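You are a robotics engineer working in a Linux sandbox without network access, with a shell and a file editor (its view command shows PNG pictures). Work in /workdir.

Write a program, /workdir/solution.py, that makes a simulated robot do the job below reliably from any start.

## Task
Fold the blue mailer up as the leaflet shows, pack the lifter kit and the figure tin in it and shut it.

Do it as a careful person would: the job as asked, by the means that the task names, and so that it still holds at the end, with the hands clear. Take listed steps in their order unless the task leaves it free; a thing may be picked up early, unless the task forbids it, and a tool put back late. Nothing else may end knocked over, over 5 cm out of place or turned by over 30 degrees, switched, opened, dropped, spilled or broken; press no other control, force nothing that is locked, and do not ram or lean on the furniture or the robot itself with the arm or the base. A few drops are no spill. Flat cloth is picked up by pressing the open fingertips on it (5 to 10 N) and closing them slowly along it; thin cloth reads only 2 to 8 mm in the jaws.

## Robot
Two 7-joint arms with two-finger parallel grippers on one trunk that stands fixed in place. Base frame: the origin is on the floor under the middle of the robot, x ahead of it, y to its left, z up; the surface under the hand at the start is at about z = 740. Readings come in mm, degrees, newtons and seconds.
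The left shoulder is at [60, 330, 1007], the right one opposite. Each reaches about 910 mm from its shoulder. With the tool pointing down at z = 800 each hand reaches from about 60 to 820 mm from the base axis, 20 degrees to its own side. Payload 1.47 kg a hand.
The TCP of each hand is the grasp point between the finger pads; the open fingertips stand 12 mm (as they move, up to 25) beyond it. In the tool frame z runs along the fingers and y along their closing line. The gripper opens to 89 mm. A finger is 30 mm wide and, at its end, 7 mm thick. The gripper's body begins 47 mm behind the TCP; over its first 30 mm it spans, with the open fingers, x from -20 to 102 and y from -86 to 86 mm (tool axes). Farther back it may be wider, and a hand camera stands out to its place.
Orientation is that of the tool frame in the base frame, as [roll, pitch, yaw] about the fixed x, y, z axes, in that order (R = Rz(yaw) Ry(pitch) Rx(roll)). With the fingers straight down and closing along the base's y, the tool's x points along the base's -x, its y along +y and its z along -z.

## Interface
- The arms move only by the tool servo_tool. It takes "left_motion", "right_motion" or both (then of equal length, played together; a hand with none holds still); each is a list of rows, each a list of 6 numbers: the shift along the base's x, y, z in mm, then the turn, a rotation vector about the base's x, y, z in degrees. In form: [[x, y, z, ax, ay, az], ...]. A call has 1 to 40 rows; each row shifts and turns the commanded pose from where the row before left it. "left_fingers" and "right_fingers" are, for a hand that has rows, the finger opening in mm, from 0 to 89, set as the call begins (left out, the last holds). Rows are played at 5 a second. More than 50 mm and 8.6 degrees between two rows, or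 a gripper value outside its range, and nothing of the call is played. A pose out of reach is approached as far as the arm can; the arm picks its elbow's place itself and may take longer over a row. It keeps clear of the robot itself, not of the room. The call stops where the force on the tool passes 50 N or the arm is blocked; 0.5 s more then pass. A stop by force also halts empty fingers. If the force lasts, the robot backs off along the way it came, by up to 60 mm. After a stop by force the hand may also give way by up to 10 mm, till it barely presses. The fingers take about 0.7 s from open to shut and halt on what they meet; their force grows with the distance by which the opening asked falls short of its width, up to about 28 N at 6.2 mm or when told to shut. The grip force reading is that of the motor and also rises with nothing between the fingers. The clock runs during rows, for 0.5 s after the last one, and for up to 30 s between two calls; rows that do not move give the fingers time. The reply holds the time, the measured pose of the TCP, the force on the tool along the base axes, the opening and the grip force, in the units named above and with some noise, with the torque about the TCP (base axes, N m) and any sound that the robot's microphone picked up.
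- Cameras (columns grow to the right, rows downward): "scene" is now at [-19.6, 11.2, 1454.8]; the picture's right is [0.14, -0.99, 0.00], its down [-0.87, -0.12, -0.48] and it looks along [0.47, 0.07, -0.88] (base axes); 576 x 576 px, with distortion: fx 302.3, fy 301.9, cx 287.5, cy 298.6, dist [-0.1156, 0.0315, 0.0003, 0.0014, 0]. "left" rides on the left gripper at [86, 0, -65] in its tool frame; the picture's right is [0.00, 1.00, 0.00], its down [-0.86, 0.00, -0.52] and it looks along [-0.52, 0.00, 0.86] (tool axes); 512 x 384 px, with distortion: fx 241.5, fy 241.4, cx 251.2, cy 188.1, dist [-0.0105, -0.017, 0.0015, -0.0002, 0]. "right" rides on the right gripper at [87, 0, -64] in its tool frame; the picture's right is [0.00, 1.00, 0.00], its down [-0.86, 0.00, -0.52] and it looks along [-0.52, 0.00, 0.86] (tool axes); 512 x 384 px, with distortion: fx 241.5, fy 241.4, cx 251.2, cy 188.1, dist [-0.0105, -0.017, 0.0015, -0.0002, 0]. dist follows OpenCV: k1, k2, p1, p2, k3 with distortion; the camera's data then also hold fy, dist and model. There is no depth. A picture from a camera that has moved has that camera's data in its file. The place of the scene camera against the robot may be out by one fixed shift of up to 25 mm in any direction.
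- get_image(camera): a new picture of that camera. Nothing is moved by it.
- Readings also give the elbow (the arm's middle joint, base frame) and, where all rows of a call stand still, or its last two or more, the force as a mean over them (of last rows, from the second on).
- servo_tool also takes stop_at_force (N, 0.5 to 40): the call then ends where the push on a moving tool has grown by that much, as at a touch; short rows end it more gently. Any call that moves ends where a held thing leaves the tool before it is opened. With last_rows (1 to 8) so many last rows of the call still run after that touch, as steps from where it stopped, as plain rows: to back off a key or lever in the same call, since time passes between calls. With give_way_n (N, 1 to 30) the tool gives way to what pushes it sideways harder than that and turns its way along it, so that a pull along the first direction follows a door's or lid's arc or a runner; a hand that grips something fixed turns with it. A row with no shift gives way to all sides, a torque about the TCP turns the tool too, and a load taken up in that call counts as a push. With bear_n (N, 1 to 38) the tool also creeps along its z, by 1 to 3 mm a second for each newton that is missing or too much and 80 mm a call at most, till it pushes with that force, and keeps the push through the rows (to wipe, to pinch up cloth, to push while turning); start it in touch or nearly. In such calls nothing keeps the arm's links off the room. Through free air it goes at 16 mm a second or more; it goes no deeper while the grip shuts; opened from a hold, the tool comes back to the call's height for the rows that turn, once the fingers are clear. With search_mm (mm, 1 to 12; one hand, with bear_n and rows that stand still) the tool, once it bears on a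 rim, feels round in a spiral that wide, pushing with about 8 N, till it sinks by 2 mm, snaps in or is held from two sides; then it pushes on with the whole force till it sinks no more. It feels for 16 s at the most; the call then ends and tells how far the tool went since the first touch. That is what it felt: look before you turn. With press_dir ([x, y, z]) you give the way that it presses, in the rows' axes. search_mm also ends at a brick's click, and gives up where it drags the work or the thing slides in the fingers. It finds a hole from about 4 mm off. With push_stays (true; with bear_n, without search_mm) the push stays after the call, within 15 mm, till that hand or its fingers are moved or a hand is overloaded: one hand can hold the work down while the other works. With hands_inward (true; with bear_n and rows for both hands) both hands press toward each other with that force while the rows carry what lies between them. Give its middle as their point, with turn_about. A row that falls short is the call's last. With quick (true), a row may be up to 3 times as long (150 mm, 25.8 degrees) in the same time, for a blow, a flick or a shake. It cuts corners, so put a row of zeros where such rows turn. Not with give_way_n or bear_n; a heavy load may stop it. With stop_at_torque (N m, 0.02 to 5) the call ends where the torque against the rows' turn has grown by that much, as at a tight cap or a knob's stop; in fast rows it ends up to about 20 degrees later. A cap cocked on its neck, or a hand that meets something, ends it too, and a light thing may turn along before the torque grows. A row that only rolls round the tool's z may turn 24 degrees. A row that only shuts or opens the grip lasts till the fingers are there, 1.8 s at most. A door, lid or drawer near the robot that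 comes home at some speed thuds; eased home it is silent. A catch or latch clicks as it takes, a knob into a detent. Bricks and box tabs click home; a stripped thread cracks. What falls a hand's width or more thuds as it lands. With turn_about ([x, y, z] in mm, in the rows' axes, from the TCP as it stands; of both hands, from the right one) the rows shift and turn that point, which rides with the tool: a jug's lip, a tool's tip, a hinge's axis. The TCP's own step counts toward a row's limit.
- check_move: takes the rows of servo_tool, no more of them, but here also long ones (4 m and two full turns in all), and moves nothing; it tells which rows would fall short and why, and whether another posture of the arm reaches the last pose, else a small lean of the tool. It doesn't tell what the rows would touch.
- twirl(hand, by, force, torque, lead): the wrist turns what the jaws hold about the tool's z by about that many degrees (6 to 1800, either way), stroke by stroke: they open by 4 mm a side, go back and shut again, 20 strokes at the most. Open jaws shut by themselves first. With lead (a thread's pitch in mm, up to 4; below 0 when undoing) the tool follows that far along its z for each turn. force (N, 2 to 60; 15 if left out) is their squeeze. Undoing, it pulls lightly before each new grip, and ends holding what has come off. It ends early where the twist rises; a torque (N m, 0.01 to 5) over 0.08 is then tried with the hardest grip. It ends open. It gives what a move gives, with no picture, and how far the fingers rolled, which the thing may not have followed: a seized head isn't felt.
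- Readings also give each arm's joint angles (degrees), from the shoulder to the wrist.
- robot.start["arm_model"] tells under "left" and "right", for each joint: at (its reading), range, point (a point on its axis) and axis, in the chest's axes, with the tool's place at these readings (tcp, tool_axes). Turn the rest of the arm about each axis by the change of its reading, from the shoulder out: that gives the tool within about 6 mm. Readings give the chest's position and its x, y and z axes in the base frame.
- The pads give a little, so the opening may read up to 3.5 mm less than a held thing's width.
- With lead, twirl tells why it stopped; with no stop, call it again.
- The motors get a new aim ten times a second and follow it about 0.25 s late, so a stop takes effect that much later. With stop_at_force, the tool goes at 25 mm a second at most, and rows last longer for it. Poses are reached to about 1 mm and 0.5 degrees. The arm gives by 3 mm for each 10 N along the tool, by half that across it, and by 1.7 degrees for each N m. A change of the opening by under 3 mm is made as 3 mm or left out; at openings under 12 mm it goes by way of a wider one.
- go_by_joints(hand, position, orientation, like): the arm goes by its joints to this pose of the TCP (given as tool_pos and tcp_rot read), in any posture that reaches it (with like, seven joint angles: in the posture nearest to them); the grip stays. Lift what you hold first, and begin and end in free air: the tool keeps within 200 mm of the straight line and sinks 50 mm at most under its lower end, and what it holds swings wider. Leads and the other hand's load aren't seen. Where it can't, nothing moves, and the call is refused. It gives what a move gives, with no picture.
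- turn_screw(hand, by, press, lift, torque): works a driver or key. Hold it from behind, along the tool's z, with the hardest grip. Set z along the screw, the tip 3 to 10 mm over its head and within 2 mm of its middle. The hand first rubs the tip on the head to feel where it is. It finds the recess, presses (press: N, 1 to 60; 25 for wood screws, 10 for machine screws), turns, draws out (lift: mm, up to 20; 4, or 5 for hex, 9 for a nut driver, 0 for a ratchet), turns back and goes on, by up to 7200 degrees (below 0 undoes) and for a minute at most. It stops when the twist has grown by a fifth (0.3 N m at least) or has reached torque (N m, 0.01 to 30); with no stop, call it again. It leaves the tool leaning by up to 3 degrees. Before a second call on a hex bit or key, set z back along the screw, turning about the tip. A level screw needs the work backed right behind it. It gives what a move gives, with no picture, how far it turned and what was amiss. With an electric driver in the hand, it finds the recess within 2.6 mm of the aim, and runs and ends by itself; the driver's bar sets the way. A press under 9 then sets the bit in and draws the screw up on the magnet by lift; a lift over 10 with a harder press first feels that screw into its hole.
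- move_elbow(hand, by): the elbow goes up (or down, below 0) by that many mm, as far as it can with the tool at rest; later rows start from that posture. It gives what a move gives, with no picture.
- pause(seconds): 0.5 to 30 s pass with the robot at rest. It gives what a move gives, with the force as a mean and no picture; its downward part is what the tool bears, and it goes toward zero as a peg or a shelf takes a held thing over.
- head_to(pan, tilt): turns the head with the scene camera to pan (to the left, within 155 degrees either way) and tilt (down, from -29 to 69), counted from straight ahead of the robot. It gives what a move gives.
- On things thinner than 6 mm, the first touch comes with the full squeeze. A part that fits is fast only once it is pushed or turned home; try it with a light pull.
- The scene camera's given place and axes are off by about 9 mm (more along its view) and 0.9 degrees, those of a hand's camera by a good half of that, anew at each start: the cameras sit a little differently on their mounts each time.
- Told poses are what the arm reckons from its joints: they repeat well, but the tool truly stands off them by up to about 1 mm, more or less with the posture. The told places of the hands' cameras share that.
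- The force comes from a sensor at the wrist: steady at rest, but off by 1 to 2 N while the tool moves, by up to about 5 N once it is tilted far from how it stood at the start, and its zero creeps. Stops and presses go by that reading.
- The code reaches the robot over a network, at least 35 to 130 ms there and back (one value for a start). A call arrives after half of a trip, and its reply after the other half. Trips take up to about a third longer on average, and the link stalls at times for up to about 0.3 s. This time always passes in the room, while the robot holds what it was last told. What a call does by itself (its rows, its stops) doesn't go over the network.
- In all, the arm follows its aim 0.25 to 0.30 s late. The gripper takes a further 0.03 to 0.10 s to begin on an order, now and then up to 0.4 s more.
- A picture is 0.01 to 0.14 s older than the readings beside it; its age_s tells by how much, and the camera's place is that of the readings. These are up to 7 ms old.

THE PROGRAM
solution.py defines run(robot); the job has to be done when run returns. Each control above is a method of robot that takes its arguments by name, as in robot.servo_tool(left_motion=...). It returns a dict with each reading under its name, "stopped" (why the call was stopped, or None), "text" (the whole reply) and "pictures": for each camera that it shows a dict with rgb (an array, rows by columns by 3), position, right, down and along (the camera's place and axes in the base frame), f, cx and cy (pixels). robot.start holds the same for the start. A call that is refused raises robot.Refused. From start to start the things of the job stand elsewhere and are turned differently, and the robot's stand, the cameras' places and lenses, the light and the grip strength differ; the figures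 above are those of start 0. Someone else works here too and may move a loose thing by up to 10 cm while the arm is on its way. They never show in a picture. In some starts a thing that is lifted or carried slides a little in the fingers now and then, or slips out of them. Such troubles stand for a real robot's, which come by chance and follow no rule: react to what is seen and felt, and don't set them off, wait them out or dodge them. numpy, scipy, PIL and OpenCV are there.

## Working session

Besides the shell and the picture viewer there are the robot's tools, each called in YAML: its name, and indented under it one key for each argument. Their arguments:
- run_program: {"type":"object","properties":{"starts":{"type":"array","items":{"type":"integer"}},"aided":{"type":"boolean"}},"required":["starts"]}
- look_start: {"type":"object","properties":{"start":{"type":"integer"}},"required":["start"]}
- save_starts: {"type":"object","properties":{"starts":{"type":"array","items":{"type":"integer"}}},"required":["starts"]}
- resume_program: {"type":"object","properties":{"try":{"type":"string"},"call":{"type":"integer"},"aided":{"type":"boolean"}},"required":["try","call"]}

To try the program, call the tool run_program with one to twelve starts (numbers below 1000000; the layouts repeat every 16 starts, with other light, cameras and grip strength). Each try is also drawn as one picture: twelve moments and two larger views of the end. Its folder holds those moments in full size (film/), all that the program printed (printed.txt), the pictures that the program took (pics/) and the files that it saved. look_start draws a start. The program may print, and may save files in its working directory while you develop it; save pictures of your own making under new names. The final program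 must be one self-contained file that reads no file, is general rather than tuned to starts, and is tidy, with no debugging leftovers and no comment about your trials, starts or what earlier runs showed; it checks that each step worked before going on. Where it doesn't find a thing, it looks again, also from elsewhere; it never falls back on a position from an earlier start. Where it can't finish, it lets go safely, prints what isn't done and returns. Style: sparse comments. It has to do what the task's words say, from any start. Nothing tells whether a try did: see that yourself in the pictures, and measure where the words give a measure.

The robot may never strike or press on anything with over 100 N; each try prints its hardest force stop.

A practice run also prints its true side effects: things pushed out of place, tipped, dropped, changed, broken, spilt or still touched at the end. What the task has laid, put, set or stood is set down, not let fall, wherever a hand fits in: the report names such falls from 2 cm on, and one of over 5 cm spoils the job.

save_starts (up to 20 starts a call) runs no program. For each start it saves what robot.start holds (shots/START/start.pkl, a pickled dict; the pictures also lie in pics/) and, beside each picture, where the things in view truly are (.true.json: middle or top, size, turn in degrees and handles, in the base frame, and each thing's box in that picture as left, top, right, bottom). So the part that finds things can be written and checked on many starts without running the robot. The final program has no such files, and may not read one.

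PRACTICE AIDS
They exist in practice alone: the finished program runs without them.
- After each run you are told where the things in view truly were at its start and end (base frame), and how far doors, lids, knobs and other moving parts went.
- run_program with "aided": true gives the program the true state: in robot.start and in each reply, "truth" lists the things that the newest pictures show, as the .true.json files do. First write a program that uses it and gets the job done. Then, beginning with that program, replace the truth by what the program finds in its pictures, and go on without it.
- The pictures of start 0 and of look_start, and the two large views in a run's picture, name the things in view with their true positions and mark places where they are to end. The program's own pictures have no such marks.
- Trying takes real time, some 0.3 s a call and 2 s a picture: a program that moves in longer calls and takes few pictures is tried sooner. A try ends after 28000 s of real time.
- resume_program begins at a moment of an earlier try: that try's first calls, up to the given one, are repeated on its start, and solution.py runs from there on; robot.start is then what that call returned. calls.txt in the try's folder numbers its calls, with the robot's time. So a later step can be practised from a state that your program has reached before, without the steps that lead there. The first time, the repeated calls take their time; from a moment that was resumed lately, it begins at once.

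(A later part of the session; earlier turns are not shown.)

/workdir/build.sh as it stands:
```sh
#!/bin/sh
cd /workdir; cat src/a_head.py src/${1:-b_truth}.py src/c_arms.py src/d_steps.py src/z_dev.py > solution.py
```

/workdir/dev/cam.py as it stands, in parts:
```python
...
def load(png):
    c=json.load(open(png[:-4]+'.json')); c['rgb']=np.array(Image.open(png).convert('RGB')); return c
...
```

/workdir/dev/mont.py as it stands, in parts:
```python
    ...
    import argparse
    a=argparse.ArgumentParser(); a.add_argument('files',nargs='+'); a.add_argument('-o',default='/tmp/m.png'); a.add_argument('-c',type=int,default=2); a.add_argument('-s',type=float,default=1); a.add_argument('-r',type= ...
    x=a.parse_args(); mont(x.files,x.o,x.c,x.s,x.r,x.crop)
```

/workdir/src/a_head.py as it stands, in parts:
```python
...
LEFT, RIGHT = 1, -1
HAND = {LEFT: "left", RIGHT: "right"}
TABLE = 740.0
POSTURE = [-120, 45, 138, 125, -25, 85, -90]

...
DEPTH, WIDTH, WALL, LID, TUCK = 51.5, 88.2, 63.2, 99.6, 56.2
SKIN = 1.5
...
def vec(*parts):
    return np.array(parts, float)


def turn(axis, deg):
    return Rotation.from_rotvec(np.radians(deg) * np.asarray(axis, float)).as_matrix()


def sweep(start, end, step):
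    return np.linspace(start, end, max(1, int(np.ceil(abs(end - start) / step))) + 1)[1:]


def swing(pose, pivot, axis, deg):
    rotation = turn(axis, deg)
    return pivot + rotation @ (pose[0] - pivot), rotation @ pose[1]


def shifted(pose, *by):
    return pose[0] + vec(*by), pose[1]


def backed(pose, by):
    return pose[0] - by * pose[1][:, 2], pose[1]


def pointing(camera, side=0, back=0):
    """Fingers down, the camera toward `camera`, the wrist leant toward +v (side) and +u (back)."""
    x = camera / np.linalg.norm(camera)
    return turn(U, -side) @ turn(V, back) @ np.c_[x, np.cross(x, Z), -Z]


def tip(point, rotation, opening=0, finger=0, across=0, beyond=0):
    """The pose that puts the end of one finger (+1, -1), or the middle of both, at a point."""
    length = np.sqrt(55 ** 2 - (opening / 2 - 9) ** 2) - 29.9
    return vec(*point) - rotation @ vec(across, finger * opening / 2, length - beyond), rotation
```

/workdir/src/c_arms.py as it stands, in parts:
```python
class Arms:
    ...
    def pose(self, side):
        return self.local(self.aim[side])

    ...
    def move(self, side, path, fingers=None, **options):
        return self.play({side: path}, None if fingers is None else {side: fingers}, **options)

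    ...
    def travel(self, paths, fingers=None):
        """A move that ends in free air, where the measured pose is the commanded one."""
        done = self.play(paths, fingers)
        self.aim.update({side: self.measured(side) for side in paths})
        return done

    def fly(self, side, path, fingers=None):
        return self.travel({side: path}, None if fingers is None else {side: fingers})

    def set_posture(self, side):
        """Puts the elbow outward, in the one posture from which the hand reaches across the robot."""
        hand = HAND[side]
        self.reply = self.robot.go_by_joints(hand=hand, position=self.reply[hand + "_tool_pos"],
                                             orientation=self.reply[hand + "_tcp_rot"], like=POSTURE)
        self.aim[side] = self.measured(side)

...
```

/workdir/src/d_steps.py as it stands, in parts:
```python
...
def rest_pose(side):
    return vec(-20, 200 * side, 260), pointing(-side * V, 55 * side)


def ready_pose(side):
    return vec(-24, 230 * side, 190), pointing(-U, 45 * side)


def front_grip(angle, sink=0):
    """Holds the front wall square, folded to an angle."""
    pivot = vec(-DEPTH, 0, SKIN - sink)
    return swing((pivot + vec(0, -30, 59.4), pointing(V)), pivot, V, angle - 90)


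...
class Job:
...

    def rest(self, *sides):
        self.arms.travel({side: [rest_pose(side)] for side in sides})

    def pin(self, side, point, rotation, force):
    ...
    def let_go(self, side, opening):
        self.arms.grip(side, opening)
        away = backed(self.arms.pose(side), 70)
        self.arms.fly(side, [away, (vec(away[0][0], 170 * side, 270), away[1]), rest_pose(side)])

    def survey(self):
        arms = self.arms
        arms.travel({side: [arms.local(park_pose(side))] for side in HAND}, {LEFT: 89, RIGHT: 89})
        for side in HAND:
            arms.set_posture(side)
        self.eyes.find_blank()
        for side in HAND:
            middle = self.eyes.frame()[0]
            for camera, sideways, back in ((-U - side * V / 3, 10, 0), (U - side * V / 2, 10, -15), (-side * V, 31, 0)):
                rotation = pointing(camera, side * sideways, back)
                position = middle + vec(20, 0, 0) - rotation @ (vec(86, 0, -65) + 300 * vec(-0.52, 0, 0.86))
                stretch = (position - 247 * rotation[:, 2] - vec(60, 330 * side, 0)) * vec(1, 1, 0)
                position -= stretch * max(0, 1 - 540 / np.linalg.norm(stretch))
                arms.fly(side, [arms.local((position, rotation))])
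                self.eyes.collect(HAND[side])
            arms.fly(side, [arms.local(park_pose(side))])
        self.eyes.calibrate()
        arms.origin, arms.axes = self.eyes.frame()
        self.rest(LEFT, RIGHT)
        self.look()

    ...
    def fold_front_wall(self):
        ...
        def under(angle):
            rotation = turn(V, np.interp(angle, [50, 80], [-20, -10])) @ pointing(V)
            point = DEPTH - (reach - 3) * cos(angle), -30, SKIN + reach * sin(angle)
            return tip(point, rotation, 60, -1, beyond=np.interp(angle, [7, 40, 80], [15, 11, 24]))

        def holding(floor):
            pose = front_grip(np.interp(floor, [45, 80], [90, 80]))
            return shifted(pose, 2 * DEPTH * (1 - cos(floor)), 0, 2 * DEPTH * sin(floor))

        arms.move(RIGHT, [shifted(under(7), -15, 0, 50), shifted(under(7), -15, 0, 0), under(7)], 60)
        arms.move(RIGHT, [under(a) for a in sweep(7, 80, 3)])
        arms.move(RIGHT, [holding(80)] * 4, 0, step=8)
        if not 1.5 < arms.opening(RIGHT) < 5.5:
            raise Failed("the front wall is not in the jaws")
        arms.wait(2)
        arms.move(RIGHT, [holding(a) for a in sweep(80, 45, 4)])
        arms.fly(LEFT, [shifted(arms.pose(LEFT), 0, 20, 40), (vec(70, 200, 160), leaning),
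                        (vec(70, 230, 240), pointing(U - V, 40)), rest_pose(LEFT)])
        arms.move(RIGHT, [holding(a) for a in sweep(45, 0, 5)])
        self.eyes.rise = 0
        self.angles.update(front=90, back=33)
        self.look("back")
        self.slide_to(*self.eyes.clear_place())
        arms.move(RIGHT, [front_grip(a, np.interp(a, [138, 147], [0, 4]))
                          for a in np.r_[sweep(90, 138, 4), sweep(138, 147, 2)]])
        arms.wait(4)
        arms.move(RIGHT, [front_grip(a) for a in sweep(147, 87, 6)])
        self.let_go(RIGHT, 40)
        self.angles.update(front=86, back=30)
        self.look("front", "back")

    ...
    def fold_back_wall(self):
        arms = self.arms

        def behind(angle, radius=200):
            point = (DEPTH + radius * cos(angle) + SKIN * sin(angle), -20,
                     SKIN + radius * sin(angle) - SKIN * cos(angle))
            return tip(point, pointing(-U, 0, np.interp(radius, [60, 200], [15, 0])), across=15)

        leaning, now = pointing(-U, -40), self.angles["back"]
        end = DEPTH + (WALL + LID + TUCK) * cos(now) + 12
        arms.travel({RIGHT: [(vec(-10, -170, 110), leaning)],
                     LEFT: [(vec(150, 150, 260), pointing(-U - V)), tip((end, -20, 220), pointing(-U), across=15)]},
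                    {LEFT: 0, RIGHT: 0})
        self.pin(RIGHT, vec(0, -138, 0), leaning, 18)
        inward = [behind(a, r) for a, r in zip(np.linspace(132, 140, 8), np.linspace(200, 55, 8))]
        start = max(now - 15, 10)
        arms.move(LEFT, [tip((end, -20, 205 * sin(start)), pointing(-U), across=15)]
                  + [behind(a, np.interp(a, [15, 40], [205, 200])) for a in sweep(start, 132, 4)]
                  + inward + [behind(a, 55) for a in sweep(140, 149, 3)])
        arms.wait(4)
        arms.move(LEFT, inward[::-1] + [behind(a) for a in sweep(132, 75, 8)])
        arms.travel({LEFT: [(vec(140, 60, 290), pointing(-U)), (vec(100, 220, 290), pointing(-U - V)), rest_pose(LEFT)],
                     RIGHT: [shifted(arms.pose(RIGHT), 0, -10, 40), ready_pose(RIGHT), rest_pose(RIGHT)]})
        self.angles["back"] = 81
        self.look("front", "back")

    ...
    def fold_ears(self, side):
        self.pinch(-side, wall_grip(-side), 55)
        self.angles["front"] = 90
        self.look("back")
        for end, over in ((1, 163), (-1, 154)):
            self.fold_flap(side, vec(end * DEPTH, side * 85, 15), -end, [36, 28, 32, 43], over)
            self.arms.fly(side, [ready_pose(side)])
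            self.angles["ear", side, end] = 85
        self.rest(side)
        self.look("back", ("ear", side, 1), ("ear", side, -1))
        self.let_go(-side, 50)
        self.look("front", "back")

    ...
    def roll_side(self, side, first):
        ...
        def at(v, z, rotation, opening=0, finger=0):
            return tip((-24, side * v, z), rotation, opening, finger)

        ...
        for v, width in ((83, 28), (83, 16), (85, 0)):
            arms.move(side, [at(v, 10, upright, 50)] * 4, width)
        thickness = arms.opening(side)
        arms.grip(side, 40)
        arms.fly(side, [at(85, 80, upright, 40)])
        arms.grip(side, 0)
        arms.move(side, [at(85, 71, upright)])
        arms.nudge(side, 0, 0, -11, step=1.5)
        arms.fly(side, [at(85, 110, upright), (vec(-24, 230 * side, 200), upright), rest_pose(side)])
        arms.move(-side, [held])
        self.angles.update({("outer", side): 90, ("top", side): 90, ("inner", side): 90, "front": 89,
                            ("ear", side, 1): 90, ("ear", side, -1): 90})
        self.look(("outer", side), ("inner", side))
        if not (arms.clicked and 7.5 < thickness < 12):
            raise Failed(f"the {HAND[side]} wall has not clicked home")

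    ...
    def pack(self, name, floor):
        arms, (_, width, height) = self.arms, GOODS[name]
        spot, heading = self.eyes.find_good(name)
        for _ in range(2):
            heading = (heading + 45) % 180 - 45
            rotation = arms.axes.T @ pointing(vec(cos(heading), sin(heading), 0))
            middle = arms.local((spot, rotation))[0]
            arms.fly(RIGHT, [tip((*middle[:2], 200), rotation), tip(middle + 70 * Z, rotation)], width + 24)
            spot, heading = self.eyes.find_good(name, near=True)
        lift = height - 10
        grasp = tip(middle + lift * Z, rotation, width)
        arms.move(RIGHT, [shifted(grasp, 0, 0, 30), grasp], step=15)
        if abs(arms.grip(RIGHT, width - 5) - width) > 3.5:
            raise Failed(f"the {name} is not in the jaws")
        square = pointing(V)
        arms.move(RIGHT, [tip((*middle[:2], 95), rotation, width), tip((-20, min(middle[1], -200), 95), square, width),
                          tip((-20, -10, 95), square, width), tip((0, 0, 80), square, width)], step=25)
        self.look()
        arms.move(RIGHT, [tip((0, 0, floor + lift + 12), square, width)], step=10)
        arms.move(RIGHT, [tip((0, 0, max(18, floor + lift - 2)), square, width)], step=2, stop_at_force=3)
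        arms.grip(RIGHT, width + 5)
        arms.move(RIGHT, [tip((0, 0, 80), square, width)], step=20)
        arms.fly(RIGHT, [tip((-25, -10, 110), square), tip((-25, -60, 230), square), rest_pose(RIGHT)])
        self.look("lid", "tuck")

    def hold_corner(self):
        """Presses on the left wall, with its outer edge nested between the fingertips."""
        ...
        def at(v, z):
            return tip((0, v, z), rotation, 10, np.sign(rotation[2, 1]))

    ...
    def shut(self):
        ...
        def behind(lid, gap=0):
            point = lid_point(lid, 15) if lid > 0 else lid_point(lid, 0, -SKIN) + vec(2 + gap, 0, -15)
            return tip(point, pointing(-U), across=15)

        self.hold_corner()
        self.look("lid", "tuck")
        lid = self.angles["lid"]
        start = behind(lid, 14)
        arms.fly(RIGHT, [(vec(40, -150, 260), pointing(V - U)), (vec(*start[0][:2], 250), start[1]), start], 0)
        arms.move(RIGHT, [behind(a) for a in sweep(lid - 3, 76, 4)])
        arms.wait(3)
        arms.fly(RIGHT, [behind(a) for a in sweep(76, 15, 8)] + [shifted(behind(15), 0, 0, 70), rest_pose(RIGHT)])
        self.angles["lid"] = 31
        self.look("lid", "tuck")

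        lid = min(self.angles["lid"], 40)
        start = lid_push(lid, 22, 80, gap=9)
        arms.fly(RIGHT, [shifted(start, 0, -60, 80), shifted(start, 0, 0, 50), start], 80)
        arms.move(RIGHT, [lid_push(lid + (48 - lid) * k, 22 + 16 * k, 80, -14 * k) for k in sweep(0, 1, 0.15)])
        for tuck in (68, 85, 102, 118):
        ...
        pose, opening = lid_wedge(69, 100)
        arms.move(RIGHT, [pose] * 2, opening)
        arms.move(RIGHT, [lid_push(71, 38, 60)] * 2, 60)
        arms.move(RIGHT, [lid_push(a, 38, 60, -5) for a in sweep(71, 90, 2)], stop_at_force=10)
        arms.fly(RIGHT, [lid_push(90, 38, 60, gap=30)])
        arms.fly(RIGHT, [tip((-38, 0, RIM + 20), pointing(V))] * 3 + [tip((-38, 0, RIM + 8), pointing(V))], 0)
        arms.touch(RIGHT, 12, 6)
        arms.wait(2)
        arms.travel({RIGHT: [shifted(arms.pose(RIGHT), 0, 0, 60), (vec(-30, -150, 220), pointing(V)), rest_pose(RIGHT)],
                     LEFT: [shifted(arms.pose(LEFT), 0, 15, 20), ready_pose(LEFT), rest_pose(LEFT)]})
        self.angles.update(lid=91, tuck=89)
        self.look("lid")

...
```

View /workdir/runs/049_start13/film.png

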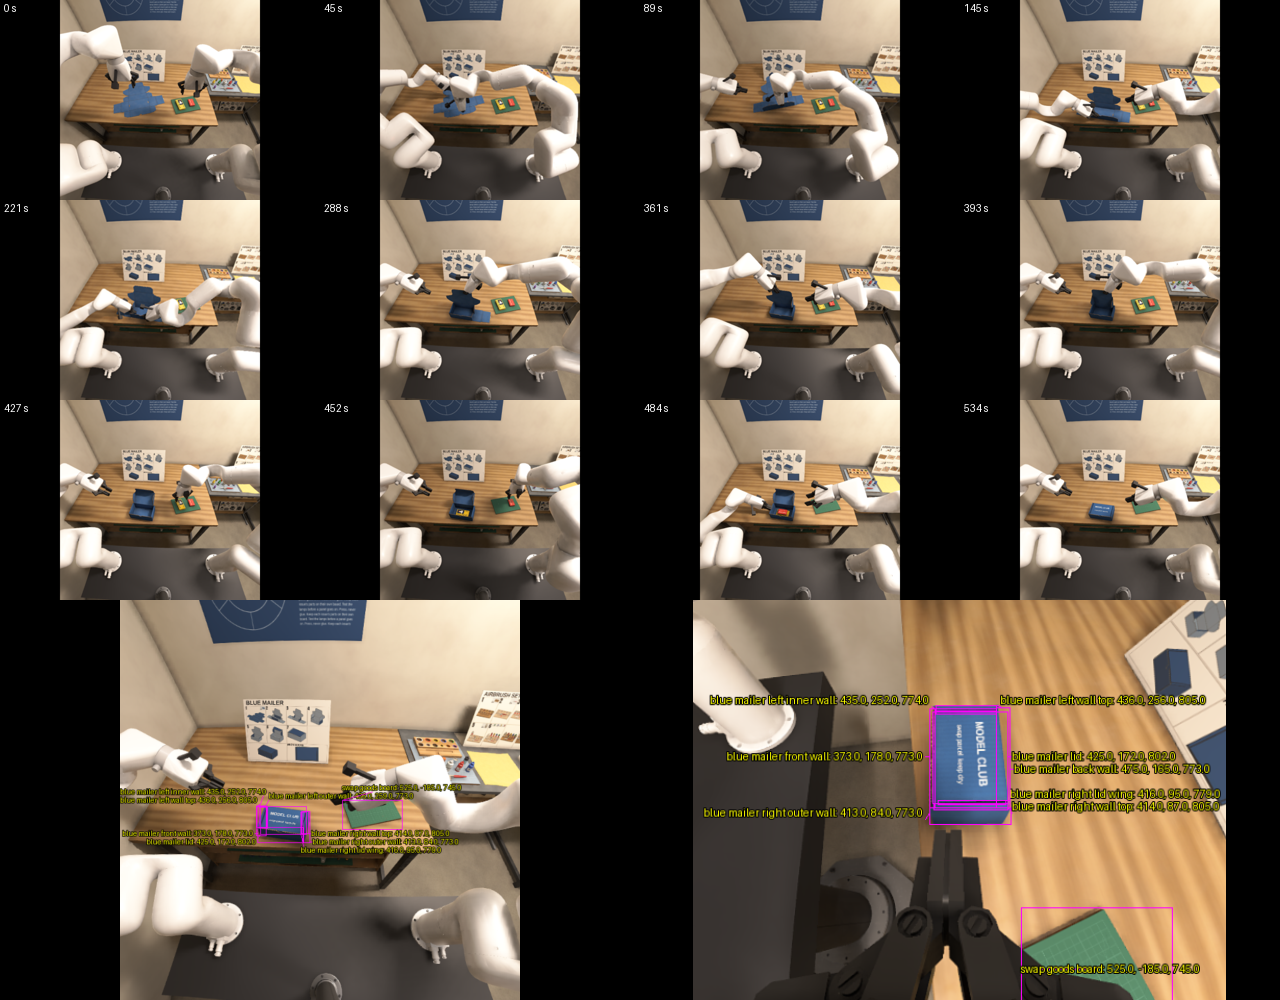

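```bash
cd /workdir; grep -E 'LOOK|!!|Not done|Error|heard' runs/049_start13/printed.txt | cut -c1-230; python3 - <<'E'
import pickle,numpy as np
np.set_printoptions(precision=0,suppress=True,linewidth=200)
L=pickle.load(open('runs/049_start13/log.pkl','rb'))
last={}
for r in L:
    for h in('left','right'):
        q=np.array(r['o'][h+'_joint angles'])
        if h not in last or np.abs(q-last[h])[:3].max()>45 :
            print(r['n'],r['where'][:30],h,q,np.array(r['o'][h+'_elbow'])); last[h]=q
E
```

```text
22 LOOK survey [523. 218.  16.] err [0. 0. 0.] |  | true  
26 LOOK fold_front_wall [523. 218.  16.] err [0. 0. 0.] |  | true  
42 LOOK fold_front_wall [526.7 219.9  15. ] err [-0.3 -0.1  0. ] |  | true bwal=6 tilt=6
44 fold_front_wall:354<work:589  r[ 49.8 -29.8 167.6] e[-3.4  0.2  0.2] F[-1.2  0.5 -0.4] w60.5 j[ 40  69  36  24 -40  83 -51]  !!right hand out of reach, approached as far as the arm can: row 25 (row 25: the arm is stretched; sho
52 LOOK fold_front_wall [528. 221.  15.] err [0. 0. 0.] | bwal=34 | true bwal=34 
56 LOOK slide_to [429. 170.  -8.] err [0. 0. 0.] | bwal=32 | true bwal=32 tilt=1
64 LOOK fold_front_wall [428. 169.  -8.] err [0. 0. 0.] | fwal=89 bwal=32 | true  
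76 LOOK fold_back_wall [427. 168.  -8.] err [0. 0. 0.] | fwal=89 bwal=32 | true lbear=-6 rbear=-6 
82 LOOK fold_ears [427. 168.  -8.] err [0. 0. 0.] | bwal=80 | true bwal=80 lbear=-6 rbear=-6 
98 LOOK fold_ears [428. 169.  -8.] err [0. 0. 0.] | bwal=77 rbear=84 rfear=88 | true bwal=77 lbear=-6 rbear=84 rfear=88 
103 LOOK fold_ears [428. 169.  -8.] err [0. 0. 0.] | fwal=90 bwal=77 | true lbear=-6 rbear=84 
109 LOOK fold_ears [429. 168.  -8.] err [0. 0. 0.] | bwal=76 | true bwal=76 lbear=-6 rbear=84 tilt=1
125 LOOK fold_ears [428. 168.  -8.] err [0. 0. 0.] | bwal=79 lbear=84 lfear=85 | true bwal=79 lbear=84 lfear=85 rbear=84 tilt=1
130 LOOK fold_ears [428. 167.  -8.] err [0. 0. 0.] | fwal=89 bwal=79 | true lbear=84 lfear=85 rbear=84 
137 LOOK hold_tuck [424. 168.  -8.] err [0. 0. 0.] |  | true fwal=82 lbear=84 lfear=85 rbear=84 
147 roll_side:475<work:594  l[-23.9  83.4  31. ] e[ 0.1  0.4 -1.7] F[0.2 0.1 0. ] w16.8 j[ -78   75   89  144  -82   78 -123] !!stopped in row 4 (left hand): the held thing left the tool; the commanded pose is now the measured one
153 roll_side:481<work:594  l[-23.8  84.   89.5] e[ 0.2 -1.   5.1] F[-3.  -0.  13.1] w0.0 j[ -80   74  100  143  -72   82 -125]  heard: click
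158 LOOK roll_side [428. 167.  -8.] err [0. 0. 0.] | lowal=90 liwal=93 | true liwal=93 lowal=90 rbear=84 tilt=1
163 LOOK work [428. 167.  -8.] err [0. 0. 0.] | bwal=89 | true rbear=84 
170 LOOK hold_tuck [428. 168.  -8.] err [0. 0. 0.] |  | true rbear=84 
186 roll_side:481<work:598  r[-23.6 -83.4  90.2] e[0.4 1.6 5.8] F[-0.3 -2.6 10.1] w0.0 j[ 171  -54 -105  108  -58   68  -84]  heard: click
191 LOOK roll_side [429. 168.  -8.] err [0. 0. 0.] | rowal=0 riwal=1 | true  
200 LOOK fold_wing [429. 167.  -8.] err [0. 0. 0.] | rlwin=89 | true rlwin=89 
205 LOOK work [429. 167.  -8.] err [0. 0. 0.] |  | true  
212 LOOK hold_tuck [429. 167.  -8.] err [0. 0. 0.] |  | true  
221 LOOK fold_wing [424. 168.  -8.] err [0. 0. 0.] | llwin=91 | true llwin=91 tfla=2 tilt=2
234 LOOK lay_lid_back [424. 168.  -8.] err [0. 0. 0.] | lid=-49 tfla=73 | true lid=-49 tfla=73 
248 LOOK pack [424. 168.  -8.] err [0. 0. 0.] |  | true lid=-49 tfla=73 
256 LOOK pack [424. 168.  -8.] err [0. 0. 0.] | lid=-49 tfla=73 | true lid=-49 tfla=73 
270 LOOK pack [424. 168.  -8.] err [0. 0. 0.] |  | true lid=-49 tfla=73 
278 LOOK pack [424. 168.  -8.] err [0. 0. 0.] | lid=-49 tfla=73 | true lid=-49 tfla=73 
286 LOOK shut [424. 167.  -8.] err [0. 0. 0.] | lid=-49 tfla=73 | true lid=-49 tfla=73 
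287 shut:559<work:607  r[151.6 -24.2 249.9] e[ -6.2  -9.2 110.8] F[ 0.   0.4 -0.6] w0.0 j[  49   61  -36   23   31  100 -134]  !!right hand out of reach, approached as far as the arm can: row 15 (row 15: the arm is stretched; shor
293 LOOK shut [424. 167.  -8.] err [0. 0. 0.] | lid=32 tfla=73 | true lid=32 tfla=73 
311 LOOK shut [425. 172.  -7.] err [0. 0. 0.] | lid=91 | true lid=91 
1 survey:288<work:588 left [  31.  -32.  -39.  125.   -4.   82. -120.] [ -27.  420. 1277.]
1 survey:288<work:588 right [  49.  -42.  -49.  124.  -16.   85. -108.] [ -22. -484. 1248.]
5 survey:299<work:588 left [ -82.   46.  104.  128.  -39.   66. -119.] [ 139.  523. 1220.]
5 survey:299<work:588 right [-119.   53.  127.  123.  -26.   90.  -97.] [  -7. -539. 1208.]
12 survey:299<work:588 right [ -2.  30.  62. 103. -25.  56. -94.] [ 230. -291. 1249.]
18 survey:301<work:588 right [-116.   56.  126.  123.  -28.   91.  -95.] [  -2. -550. 1197.]
19 rest:266<survey:304 right [-38.  57.  81.  98.  -3.  53. -77.] [ 290. -442. 1159.]
23 fold_front_wall:329<work:589 left [-55.  46.  56. 105.   5.  55.   2.] [ 230.  494. 1188.]
23 fold_front_wall:329<work:589 right [ 16.  42.  49.  94. -36.  60. -30.] [ 263. -229. 1200.]
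48 fold_front_wall:360<work:589 left [-123.   52.  100.  131.    4.   63.  -93.] [ -18.  546. 1196.]
61 let_go:284<fold_front_wall:371 right [  39.  -27.   -5.  152.   75.   34. -105.] [  -3. -387. 1292.]
65 fold_back_wall:398<work:590 left [  -6.   57.   64.   48.  -49.   95. -152.] [ 321.  309. 1148.]
65 fold_back_wall:398<work:590 right [ 134.  -28.  -93.  149.   35.    1. -174.] [ 196. -397. 1263.]
73 fold_back_wall:409<work:590 left [-109.   43.   93.  119.    9.   82. -108.] [  46.  534. 1223.]
73 fold_back_wall:409<work:590 right [ 88. -39. -52. 154.  36.  16. -82.] [  94. -493. 1254.]
83 fold_flap:420<fold_ears:431 right [ 143.  -53. -121.  136.  -13.   -1. -155.] [ 287. -446. 1161.]
88 fold_ears:432<work:591 right [  94.  -47.  -71.  159.  -19.   15. -134.] [ 122. -528. 1220.]
89 fold_flap:420<fold_ears:431 right [ 152.  -44. -121.  161.   -8.  -28. -149.] [ 279. -395. 1198.]
94 fold_ears:432<work:591 right [  93.  -45.  -69.  159.  -15.   14. -138.] [ 118. -522. 1227.]
104 pinch:276<fold_ears:427 right [ 161.  -39. -106.  143.   30.  -15.  -77.] [ 262. -347. 1225.]
110 fold_flap:420<fold_ears:431 left [ -83.   94.   82.  110.  -52.   72. -170.] [149. 613. 982.]
127 let_go:284<fold_ears:436 right [ 89. -43. -55. 155.  25.  14. -73.] [ 101. -508. 1242.]
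131 pinch:276<hold_tuck:441 right [ 166.  -32. -119.   95.    0.   52.  -41.] [ 244. -330. 1241.]
160 let_go:284<work:595 right [ 94. -50. -63. 156.  -2.  12. -54.] [ 121. -536. 1213.]
172 roll_side:466<work:598 right [ 125.  -46. -126.  158.  -51.  -12. -132.] [ 227. -496. 1189.]
177 roll_side:471<work:598 right [ 175.  -51. -109.  105.  -54.   66.  -86.] [ 302. -300. 1178.]
187 roll_side:482<work:598 right [ 99. -58. -72. 155. -34.  16. -31.] [ 148. -560. 1174.]
194 fold_flap:422<fold_wing:491 right [ 147.  -64. -103.  124.  -80.   21.  -82.] [ 314. -434. 1123.]
197 rest:266<fold_wing:492 right [101. -61. -74. 154. -40.  17. -27.] [ 156. -565. 1163.]
206 pinch:276<hold_tuck:441 right [150. -39. -96. 109. -29.  44. -21.] [ 249. -380. 1232.]
222 pinch:276<lay_lid_back:499 left [-96.  47. 106. 152. -41.  50. -55.] [  88.  539. 1217.]
229 let_go:284<lay_lid_back:504 right [104. -73. -76. 152. -60.  27. -11.] [ 178. -585. 1105.]
245 pack:524<work:605 right [ 88.  46. -47.  87.  36.  63. -48.] [ 106.  -97. 1186.]
253 pack:531<work:605 right [ 95. -53. -65. 157. -13.  13. -45.] [ 128. -544. 1202.]
259 pack:516<work:606 right [ 62.  21. -53. 122.  23.  48. -15.] [ 161. -231. 1269.]
275 pack:531<work:606 right [ 91. -46. -57. 157.  15.  13. -66.] [ 107. -521. 1230.]
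279 hold_corner:541<shut:555 left [-100.  107.   84.  127.  -50.   76. -166.] [ 61. 613. 915.]
287 shut:559<work:607 right [  49.   61.  -36.   23.   31.  100. -134.] [ 265. -142. 1113.]
290 shut:562<work:607 right [ 76. -34. -41. 153.  52.  22. -93.] [  62. -466. 1272.]
294 shut:568<work:607 right [ 65.  28. -13.  92.   7.  60. -31.] [ 147. -168. 1241.]
308 shut:582<work:607 right [ 81. -37. -45. 154.  45.  19. -87.] [  74. -481. 1263.]
```

```bash
cd /workdir; cat dev/mont.py; ls runs/049_start13/pics | grep png | tr '\n' ' '; python3 - <<'E'
import cv2,numpy as np,glob
fs=sorted(glob.glob('runs/049_start13/pics/*.png'))[3:]
def m(idx,out):
    ims=[]
    for i in idx:
        im=cv2.imread(fs[i])
        if im.shape[0]==576: im=cv2.resize(im[150:420,110:470],(400,300))
        else: im=cv2.resize(im,(400,300))
        cv2.putText(im,fs[i].split('/')[-1][:-4],(5,15),0,0.5,(0,255,255),1); ims.append(im)
    while len(ims)%3: ims.append(np.zeros_like(ims[0]))
    cv2.imwrite(out,np.vstack([np.hstack(ims[k:k+3]) for k in range(0,len(ims),3)]))
m([1,2,3,4,5,6,13,14,15,16,17,18],'/tmp/m.png')
E
```

```text
import sys
from PIL import Image, ImageDraw
import os
def mont(files,out,cols=2,scale=1.0,rot=0,crop=None):
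    ims=[]
    for f in files:
        im=Image.open(f).convert('RGB')
        if crop: im=im.crop(crop)
        if rot: im=im.rotate(rot,expand=True)
        im=im.resize((int(im.width*scale),int(im.height*scale)),Image.LANCZOS)
        ImageDraw.Draw(im).text((3,3),os.path.basename(f),fill=(255,255,0))
        ims.append(im)
    W=max(i.width for i in ims);H=max(i.height for i in ims)
    rows=(len(ims)+cols-1)//cols
    M=Image.new('RGB',(W*cols,H*rows))
    for i,im in enumerate(ims): M.paste(im,((i%cols)*W,(i//cols)*H))
    M.save(out)
if __name__=='__main__':
    import argparse
    a=argparse.ArgumentParser(); a.add_argument('files',nargs='+'); a.add_argument('-o',default='/tmp/m.png'); a.add_argument('-c',type=int,default=2); a.add_argument('-s',type=float,default=1); a.add_argument('-r',type=float,default=0); a.add_argument('--crop',type=int,nargs=4)
    x=a.parse_args(); mont(x.files,x.o,x.c,x.s,x.r,x.crop)
000_left.png 000_right.png 000_scene.png 005_scene.png 007_left.png 010_left.png 012_left.png 016_right.png 018_right.png 021_right.png 025_left.png 026_right.png 027_scene.png 030_left.png 031_right.png 032_scene.png 049_left.png 050_right.png 051_scene.png 062_left.png 063_right.png 064_scene.png 066_left.png 067_right.png 068_scene.png 076_left.png 077_right.png 078_scene.png 091_left.png 092_right.png 093_scene.png 097_left.png 098_right.png 099_scene.png 116_left.png 117_right.png 118_scene.png 121_left.png 122_right.png 123_scene.png 127_left.png 128_right.png 129_scene.png 145_left.png 147_right.png 148_scene.png 151_left.png 152_right.png 153_scene.png 158_left.png 159_right.png 160_scene.png 182_left.png 183_right.png 184_scene.png 187_left.png 188_right.png 189_scene.png 194_left.png 195_right.png 196_scene.png 217_left.png 218_right.png 219_scene.png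 227_left.png 228_right.png 229_scene.png 232_left.png 233_right.png 234_scene.png 239_left.png 240_right.png 241_scene.png 249_left.png 250_right.png 251_scene.png 263_left.png 264_right.png 265_scene.png 266_right.png 267_scene.png 269_right.png 270_scene.png 272_right.png 273_scene.png 277_left.png 278_right.png 279_scene.png 285_left.png 286_right.png 287_scene.png 288_right.png 289_scene.png 291_right.png 292_scene.png 294_right.png 295_scene.png 299_left.png 300_right.png 301_scene.png 307_left.png 308_right.png 309_scene.png 315_left.png 316_right.png 317_scene.png 322_left.png 323_right.png 324_scene.png 341_left.png 342_right.png 343_scene.png 
```

View /tmp/m.png

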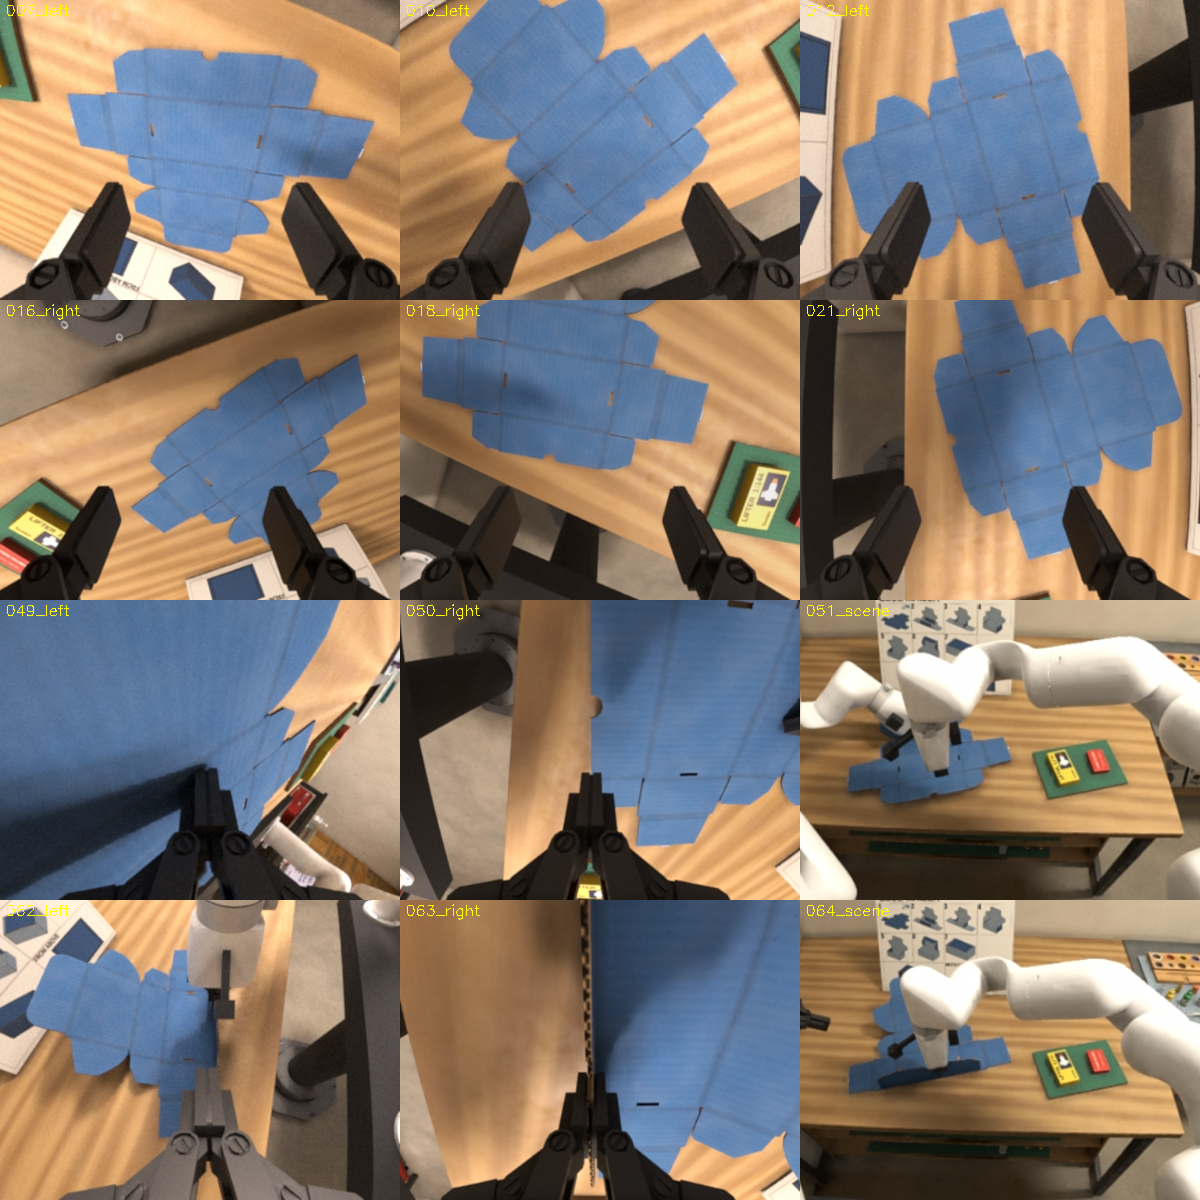

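```bash
cd /workdir; python3 - <<'E'
s=open('src/d_steps.py').read()
def rep(a,b,n=1):
    global s
    assert s.count(a)>=1,a
    s=s.replace(a,b) if n==0 else s.replace(a,b,n)
rep('''    def rest(self, *sides):
        self.arms.travel({side: [rest_pose(side)] for side in sides})
''','''    def rest(self, ways):
        """Takes hands by the given ways to where their cameras see the mailer."""
        arms = self.arms
        arms.travel({side: way + [rest_pose(side)] for side, way in ways.items()})
        arms.travel({side: [rest_pose(side)] * 2 for side in ways}, dict.fromkeys(ways, 89))
        for side in ways:
            if not arms.elbow_out(side):
                arms.fly(side, [shifted(rest_pose(side), 0, 0, 90)])
                arms.set_posture(side)
                arms.fly(side, [rest_pose(side)])
''')
rep('''self.arms.fly(side, [away, (vec(away[0][0], 170 * side, 270), away[1]), rest_pose(side)])''','''self.rest({side: [away, (vec(away[0][0], 170 * side, 270), away[1])]})''')
rep("self.rest(LEFT, RIGHT)","self.rest({LEFT: [], RIGHT: []})")
rep("self.rest(side)","self.rest({side: []})",0)
rep('''        arms.fly(LEFT, [shifted(arms.pose(LEFT), 0, 20, 40), (vec(70, 200, 160), leaning),
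                        (vec(70, 230, 240), pointing(U - V, 40)), rest_pose(LEFT)])''','''        self.rest({LEFT: [shifted(arms.pose(LEFT), 0, 20, 40), (vec(70, 200, 160), leaning),
                          (vec(70, 230, 240), pointing(U - V, 40))]})''')
rep('''        arms.travel({LEFT: [(vec(140, 60, 290), pointing(-U)), (vec(100, 220, 290), pointing(-U - V)), rest_pose(LEFT)],
                     RIGHT: [shifted(arms.pose(RIGHT), 0, -10, 40), ready_pose(RIGHT), rest_pose(RIGHT)]})''','''        self.rest({LEFT: [(vec(140, 60, 290), pointing(-U)), (vec(100, 220, 290), pointing(-U - V))],
                   RIGHT: [shifted(arms.pose(RIGHT), 0, -10, 40), ready_pose(RIGHT)]})''')
rep('''arms.fly(side, [at(85, 110, upright), (vec(-24, 230 * side, 200), upright), rest_pose(side)])''','''self.rest({side: [at(85, 110, upright), (vec(-24, 230 * side, 200), upright)]})''')
rep('''arms.fly(RIGHT, [tip((-25, -10, 110), square), tip((-25, -60, 230), square), rest_pose(RIGHT)])''','''self.rest({RIGHT: [tip((-25, -10, 110), square), tip((-25, -60, 230), square)]})''')
rep('''arms.fly(RIGHT, [behind(a) for a in sweep(76, 15, 8)] + [shifted(behind(15), 0, 0, 70), rest_pose(RIGHT)])''','''self.rest({RIGHT: [behind(a) for a in sweep(76, 15, 8)] + [shifted(behind(15), 0, 0, 70)]})''')
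rep('''        arms.travel({RIGHT: [shifted(arms.pose(RIGHT), 0, 0, 60), (vec(-30, -150, 220), pointing(V)), rest_pose(RIGHT)],
                     LEFT: [shifted(arms.pose(LEFT), 0, 15, 20), ready_pose(LEFT), rest_pose(LEFT)]})''','''        self.rest({RIGHT: [shifted(arms.pose(RIGHT), 0, 0, 60), (vec(-30, -150, 220), pointing(V))],
                   LEFT: [shifted(arms.pose(LEFT), 0, 15, 20), ready_pose(LEFT)]})''')
rep("return tip(point, pointing(-U), across=15)\n\n        self.hold_corner()","return tip(point, pointing(-U, -25), across=15)\n\n        self.hold_corner()")
rep('''def front_grip(angle, sink=0):
    """Holds the front wall square, folded to an angle."""
    pivot = vec(-DEPTH, 0, SKIN - sink)
    return swing((pivot + vec(0, -30, 59.4), pointing(V)), pivot, V, angle - 90)''','''def front_grip(angle, lean, sink=0):
    """Holds the front wall, folded to an angle."""
    pivot = vec(-DEPTH, 0, SKIN - sink)
    return swing((pivot + vec(0, -30 - lean / 3, 59.4), pointing(V, -lean)), pivot, V, angle - 90)''')
rep('''            rotation = turn(V, np.interp(angle, [50, 80], [-20, -10])) @ pointing(V)
''','''            rotation = turn(V, np.interp(angle, [50, 80], [-20, -10])) @ pointing(V, np.interp(angle, [25, 70], [0, -lean]))
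''')
rep("pose = front_grip(np.interp(floor, [45, 80], [90, 80]))","pose = front_grip(np.interp(floor, [45, 80], [90, 80]), lean)")
rep('''        arms.move(RIGHT, [shifted(under(7), -15, 0, 50)''','''        for lean in range(0, 36, 4):
            if arms.stretch(RIGHT, holding(80)) < REACH:
                break
        arms.move(RIGHT, [shifted(under(7), -15, 0, 50)''')
rep("front_grip(a, np.interp(a, [138, 147], [0, 4]))","front_grip(a, lean, np.interp(a, [138, 147], [0, 4]))")
rep("[front_grip(a) for a in sweep(147, 87, 6)]","[front_grip(a, lean) for a in sweep(147, 87, 6)]")
open('src/d_steps.py','w').write(s)
s=open('src/c_arms.py').read()
rep('''    def set_posture(''','''    def stretch(self, side, pose):
        """The distance from the shoulder to the wrist."""
        wrist = self.origin + self.axes @ backed(pose, 247)[0]
        return np.linalg.norm(wrist - vec(60, 330 * side, 1007))

    def elbow_out(self, side):
        joints = self.reply[HAND[side] + "_joint angles"]
        return joints[0] < -20 and 20 < joints[1] < 80 and joints[2] > 50

    def set_posture(''')
open('src/c_arms.py','w').write(s)
s=open('src/a_head.py').read()
rep("POSTURE = [-120, 45, 138, 125, -25, 85, -90]","REACH = 690\nPOSTURE = [-110, 48, 120, 135, 0, 60, -90]")
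open('src/a_head.py','w').write(s)
E
./build.sh; python3 -c "import ast;ast.parse(open('solution.py').read())"
```

```text
(no output)
```

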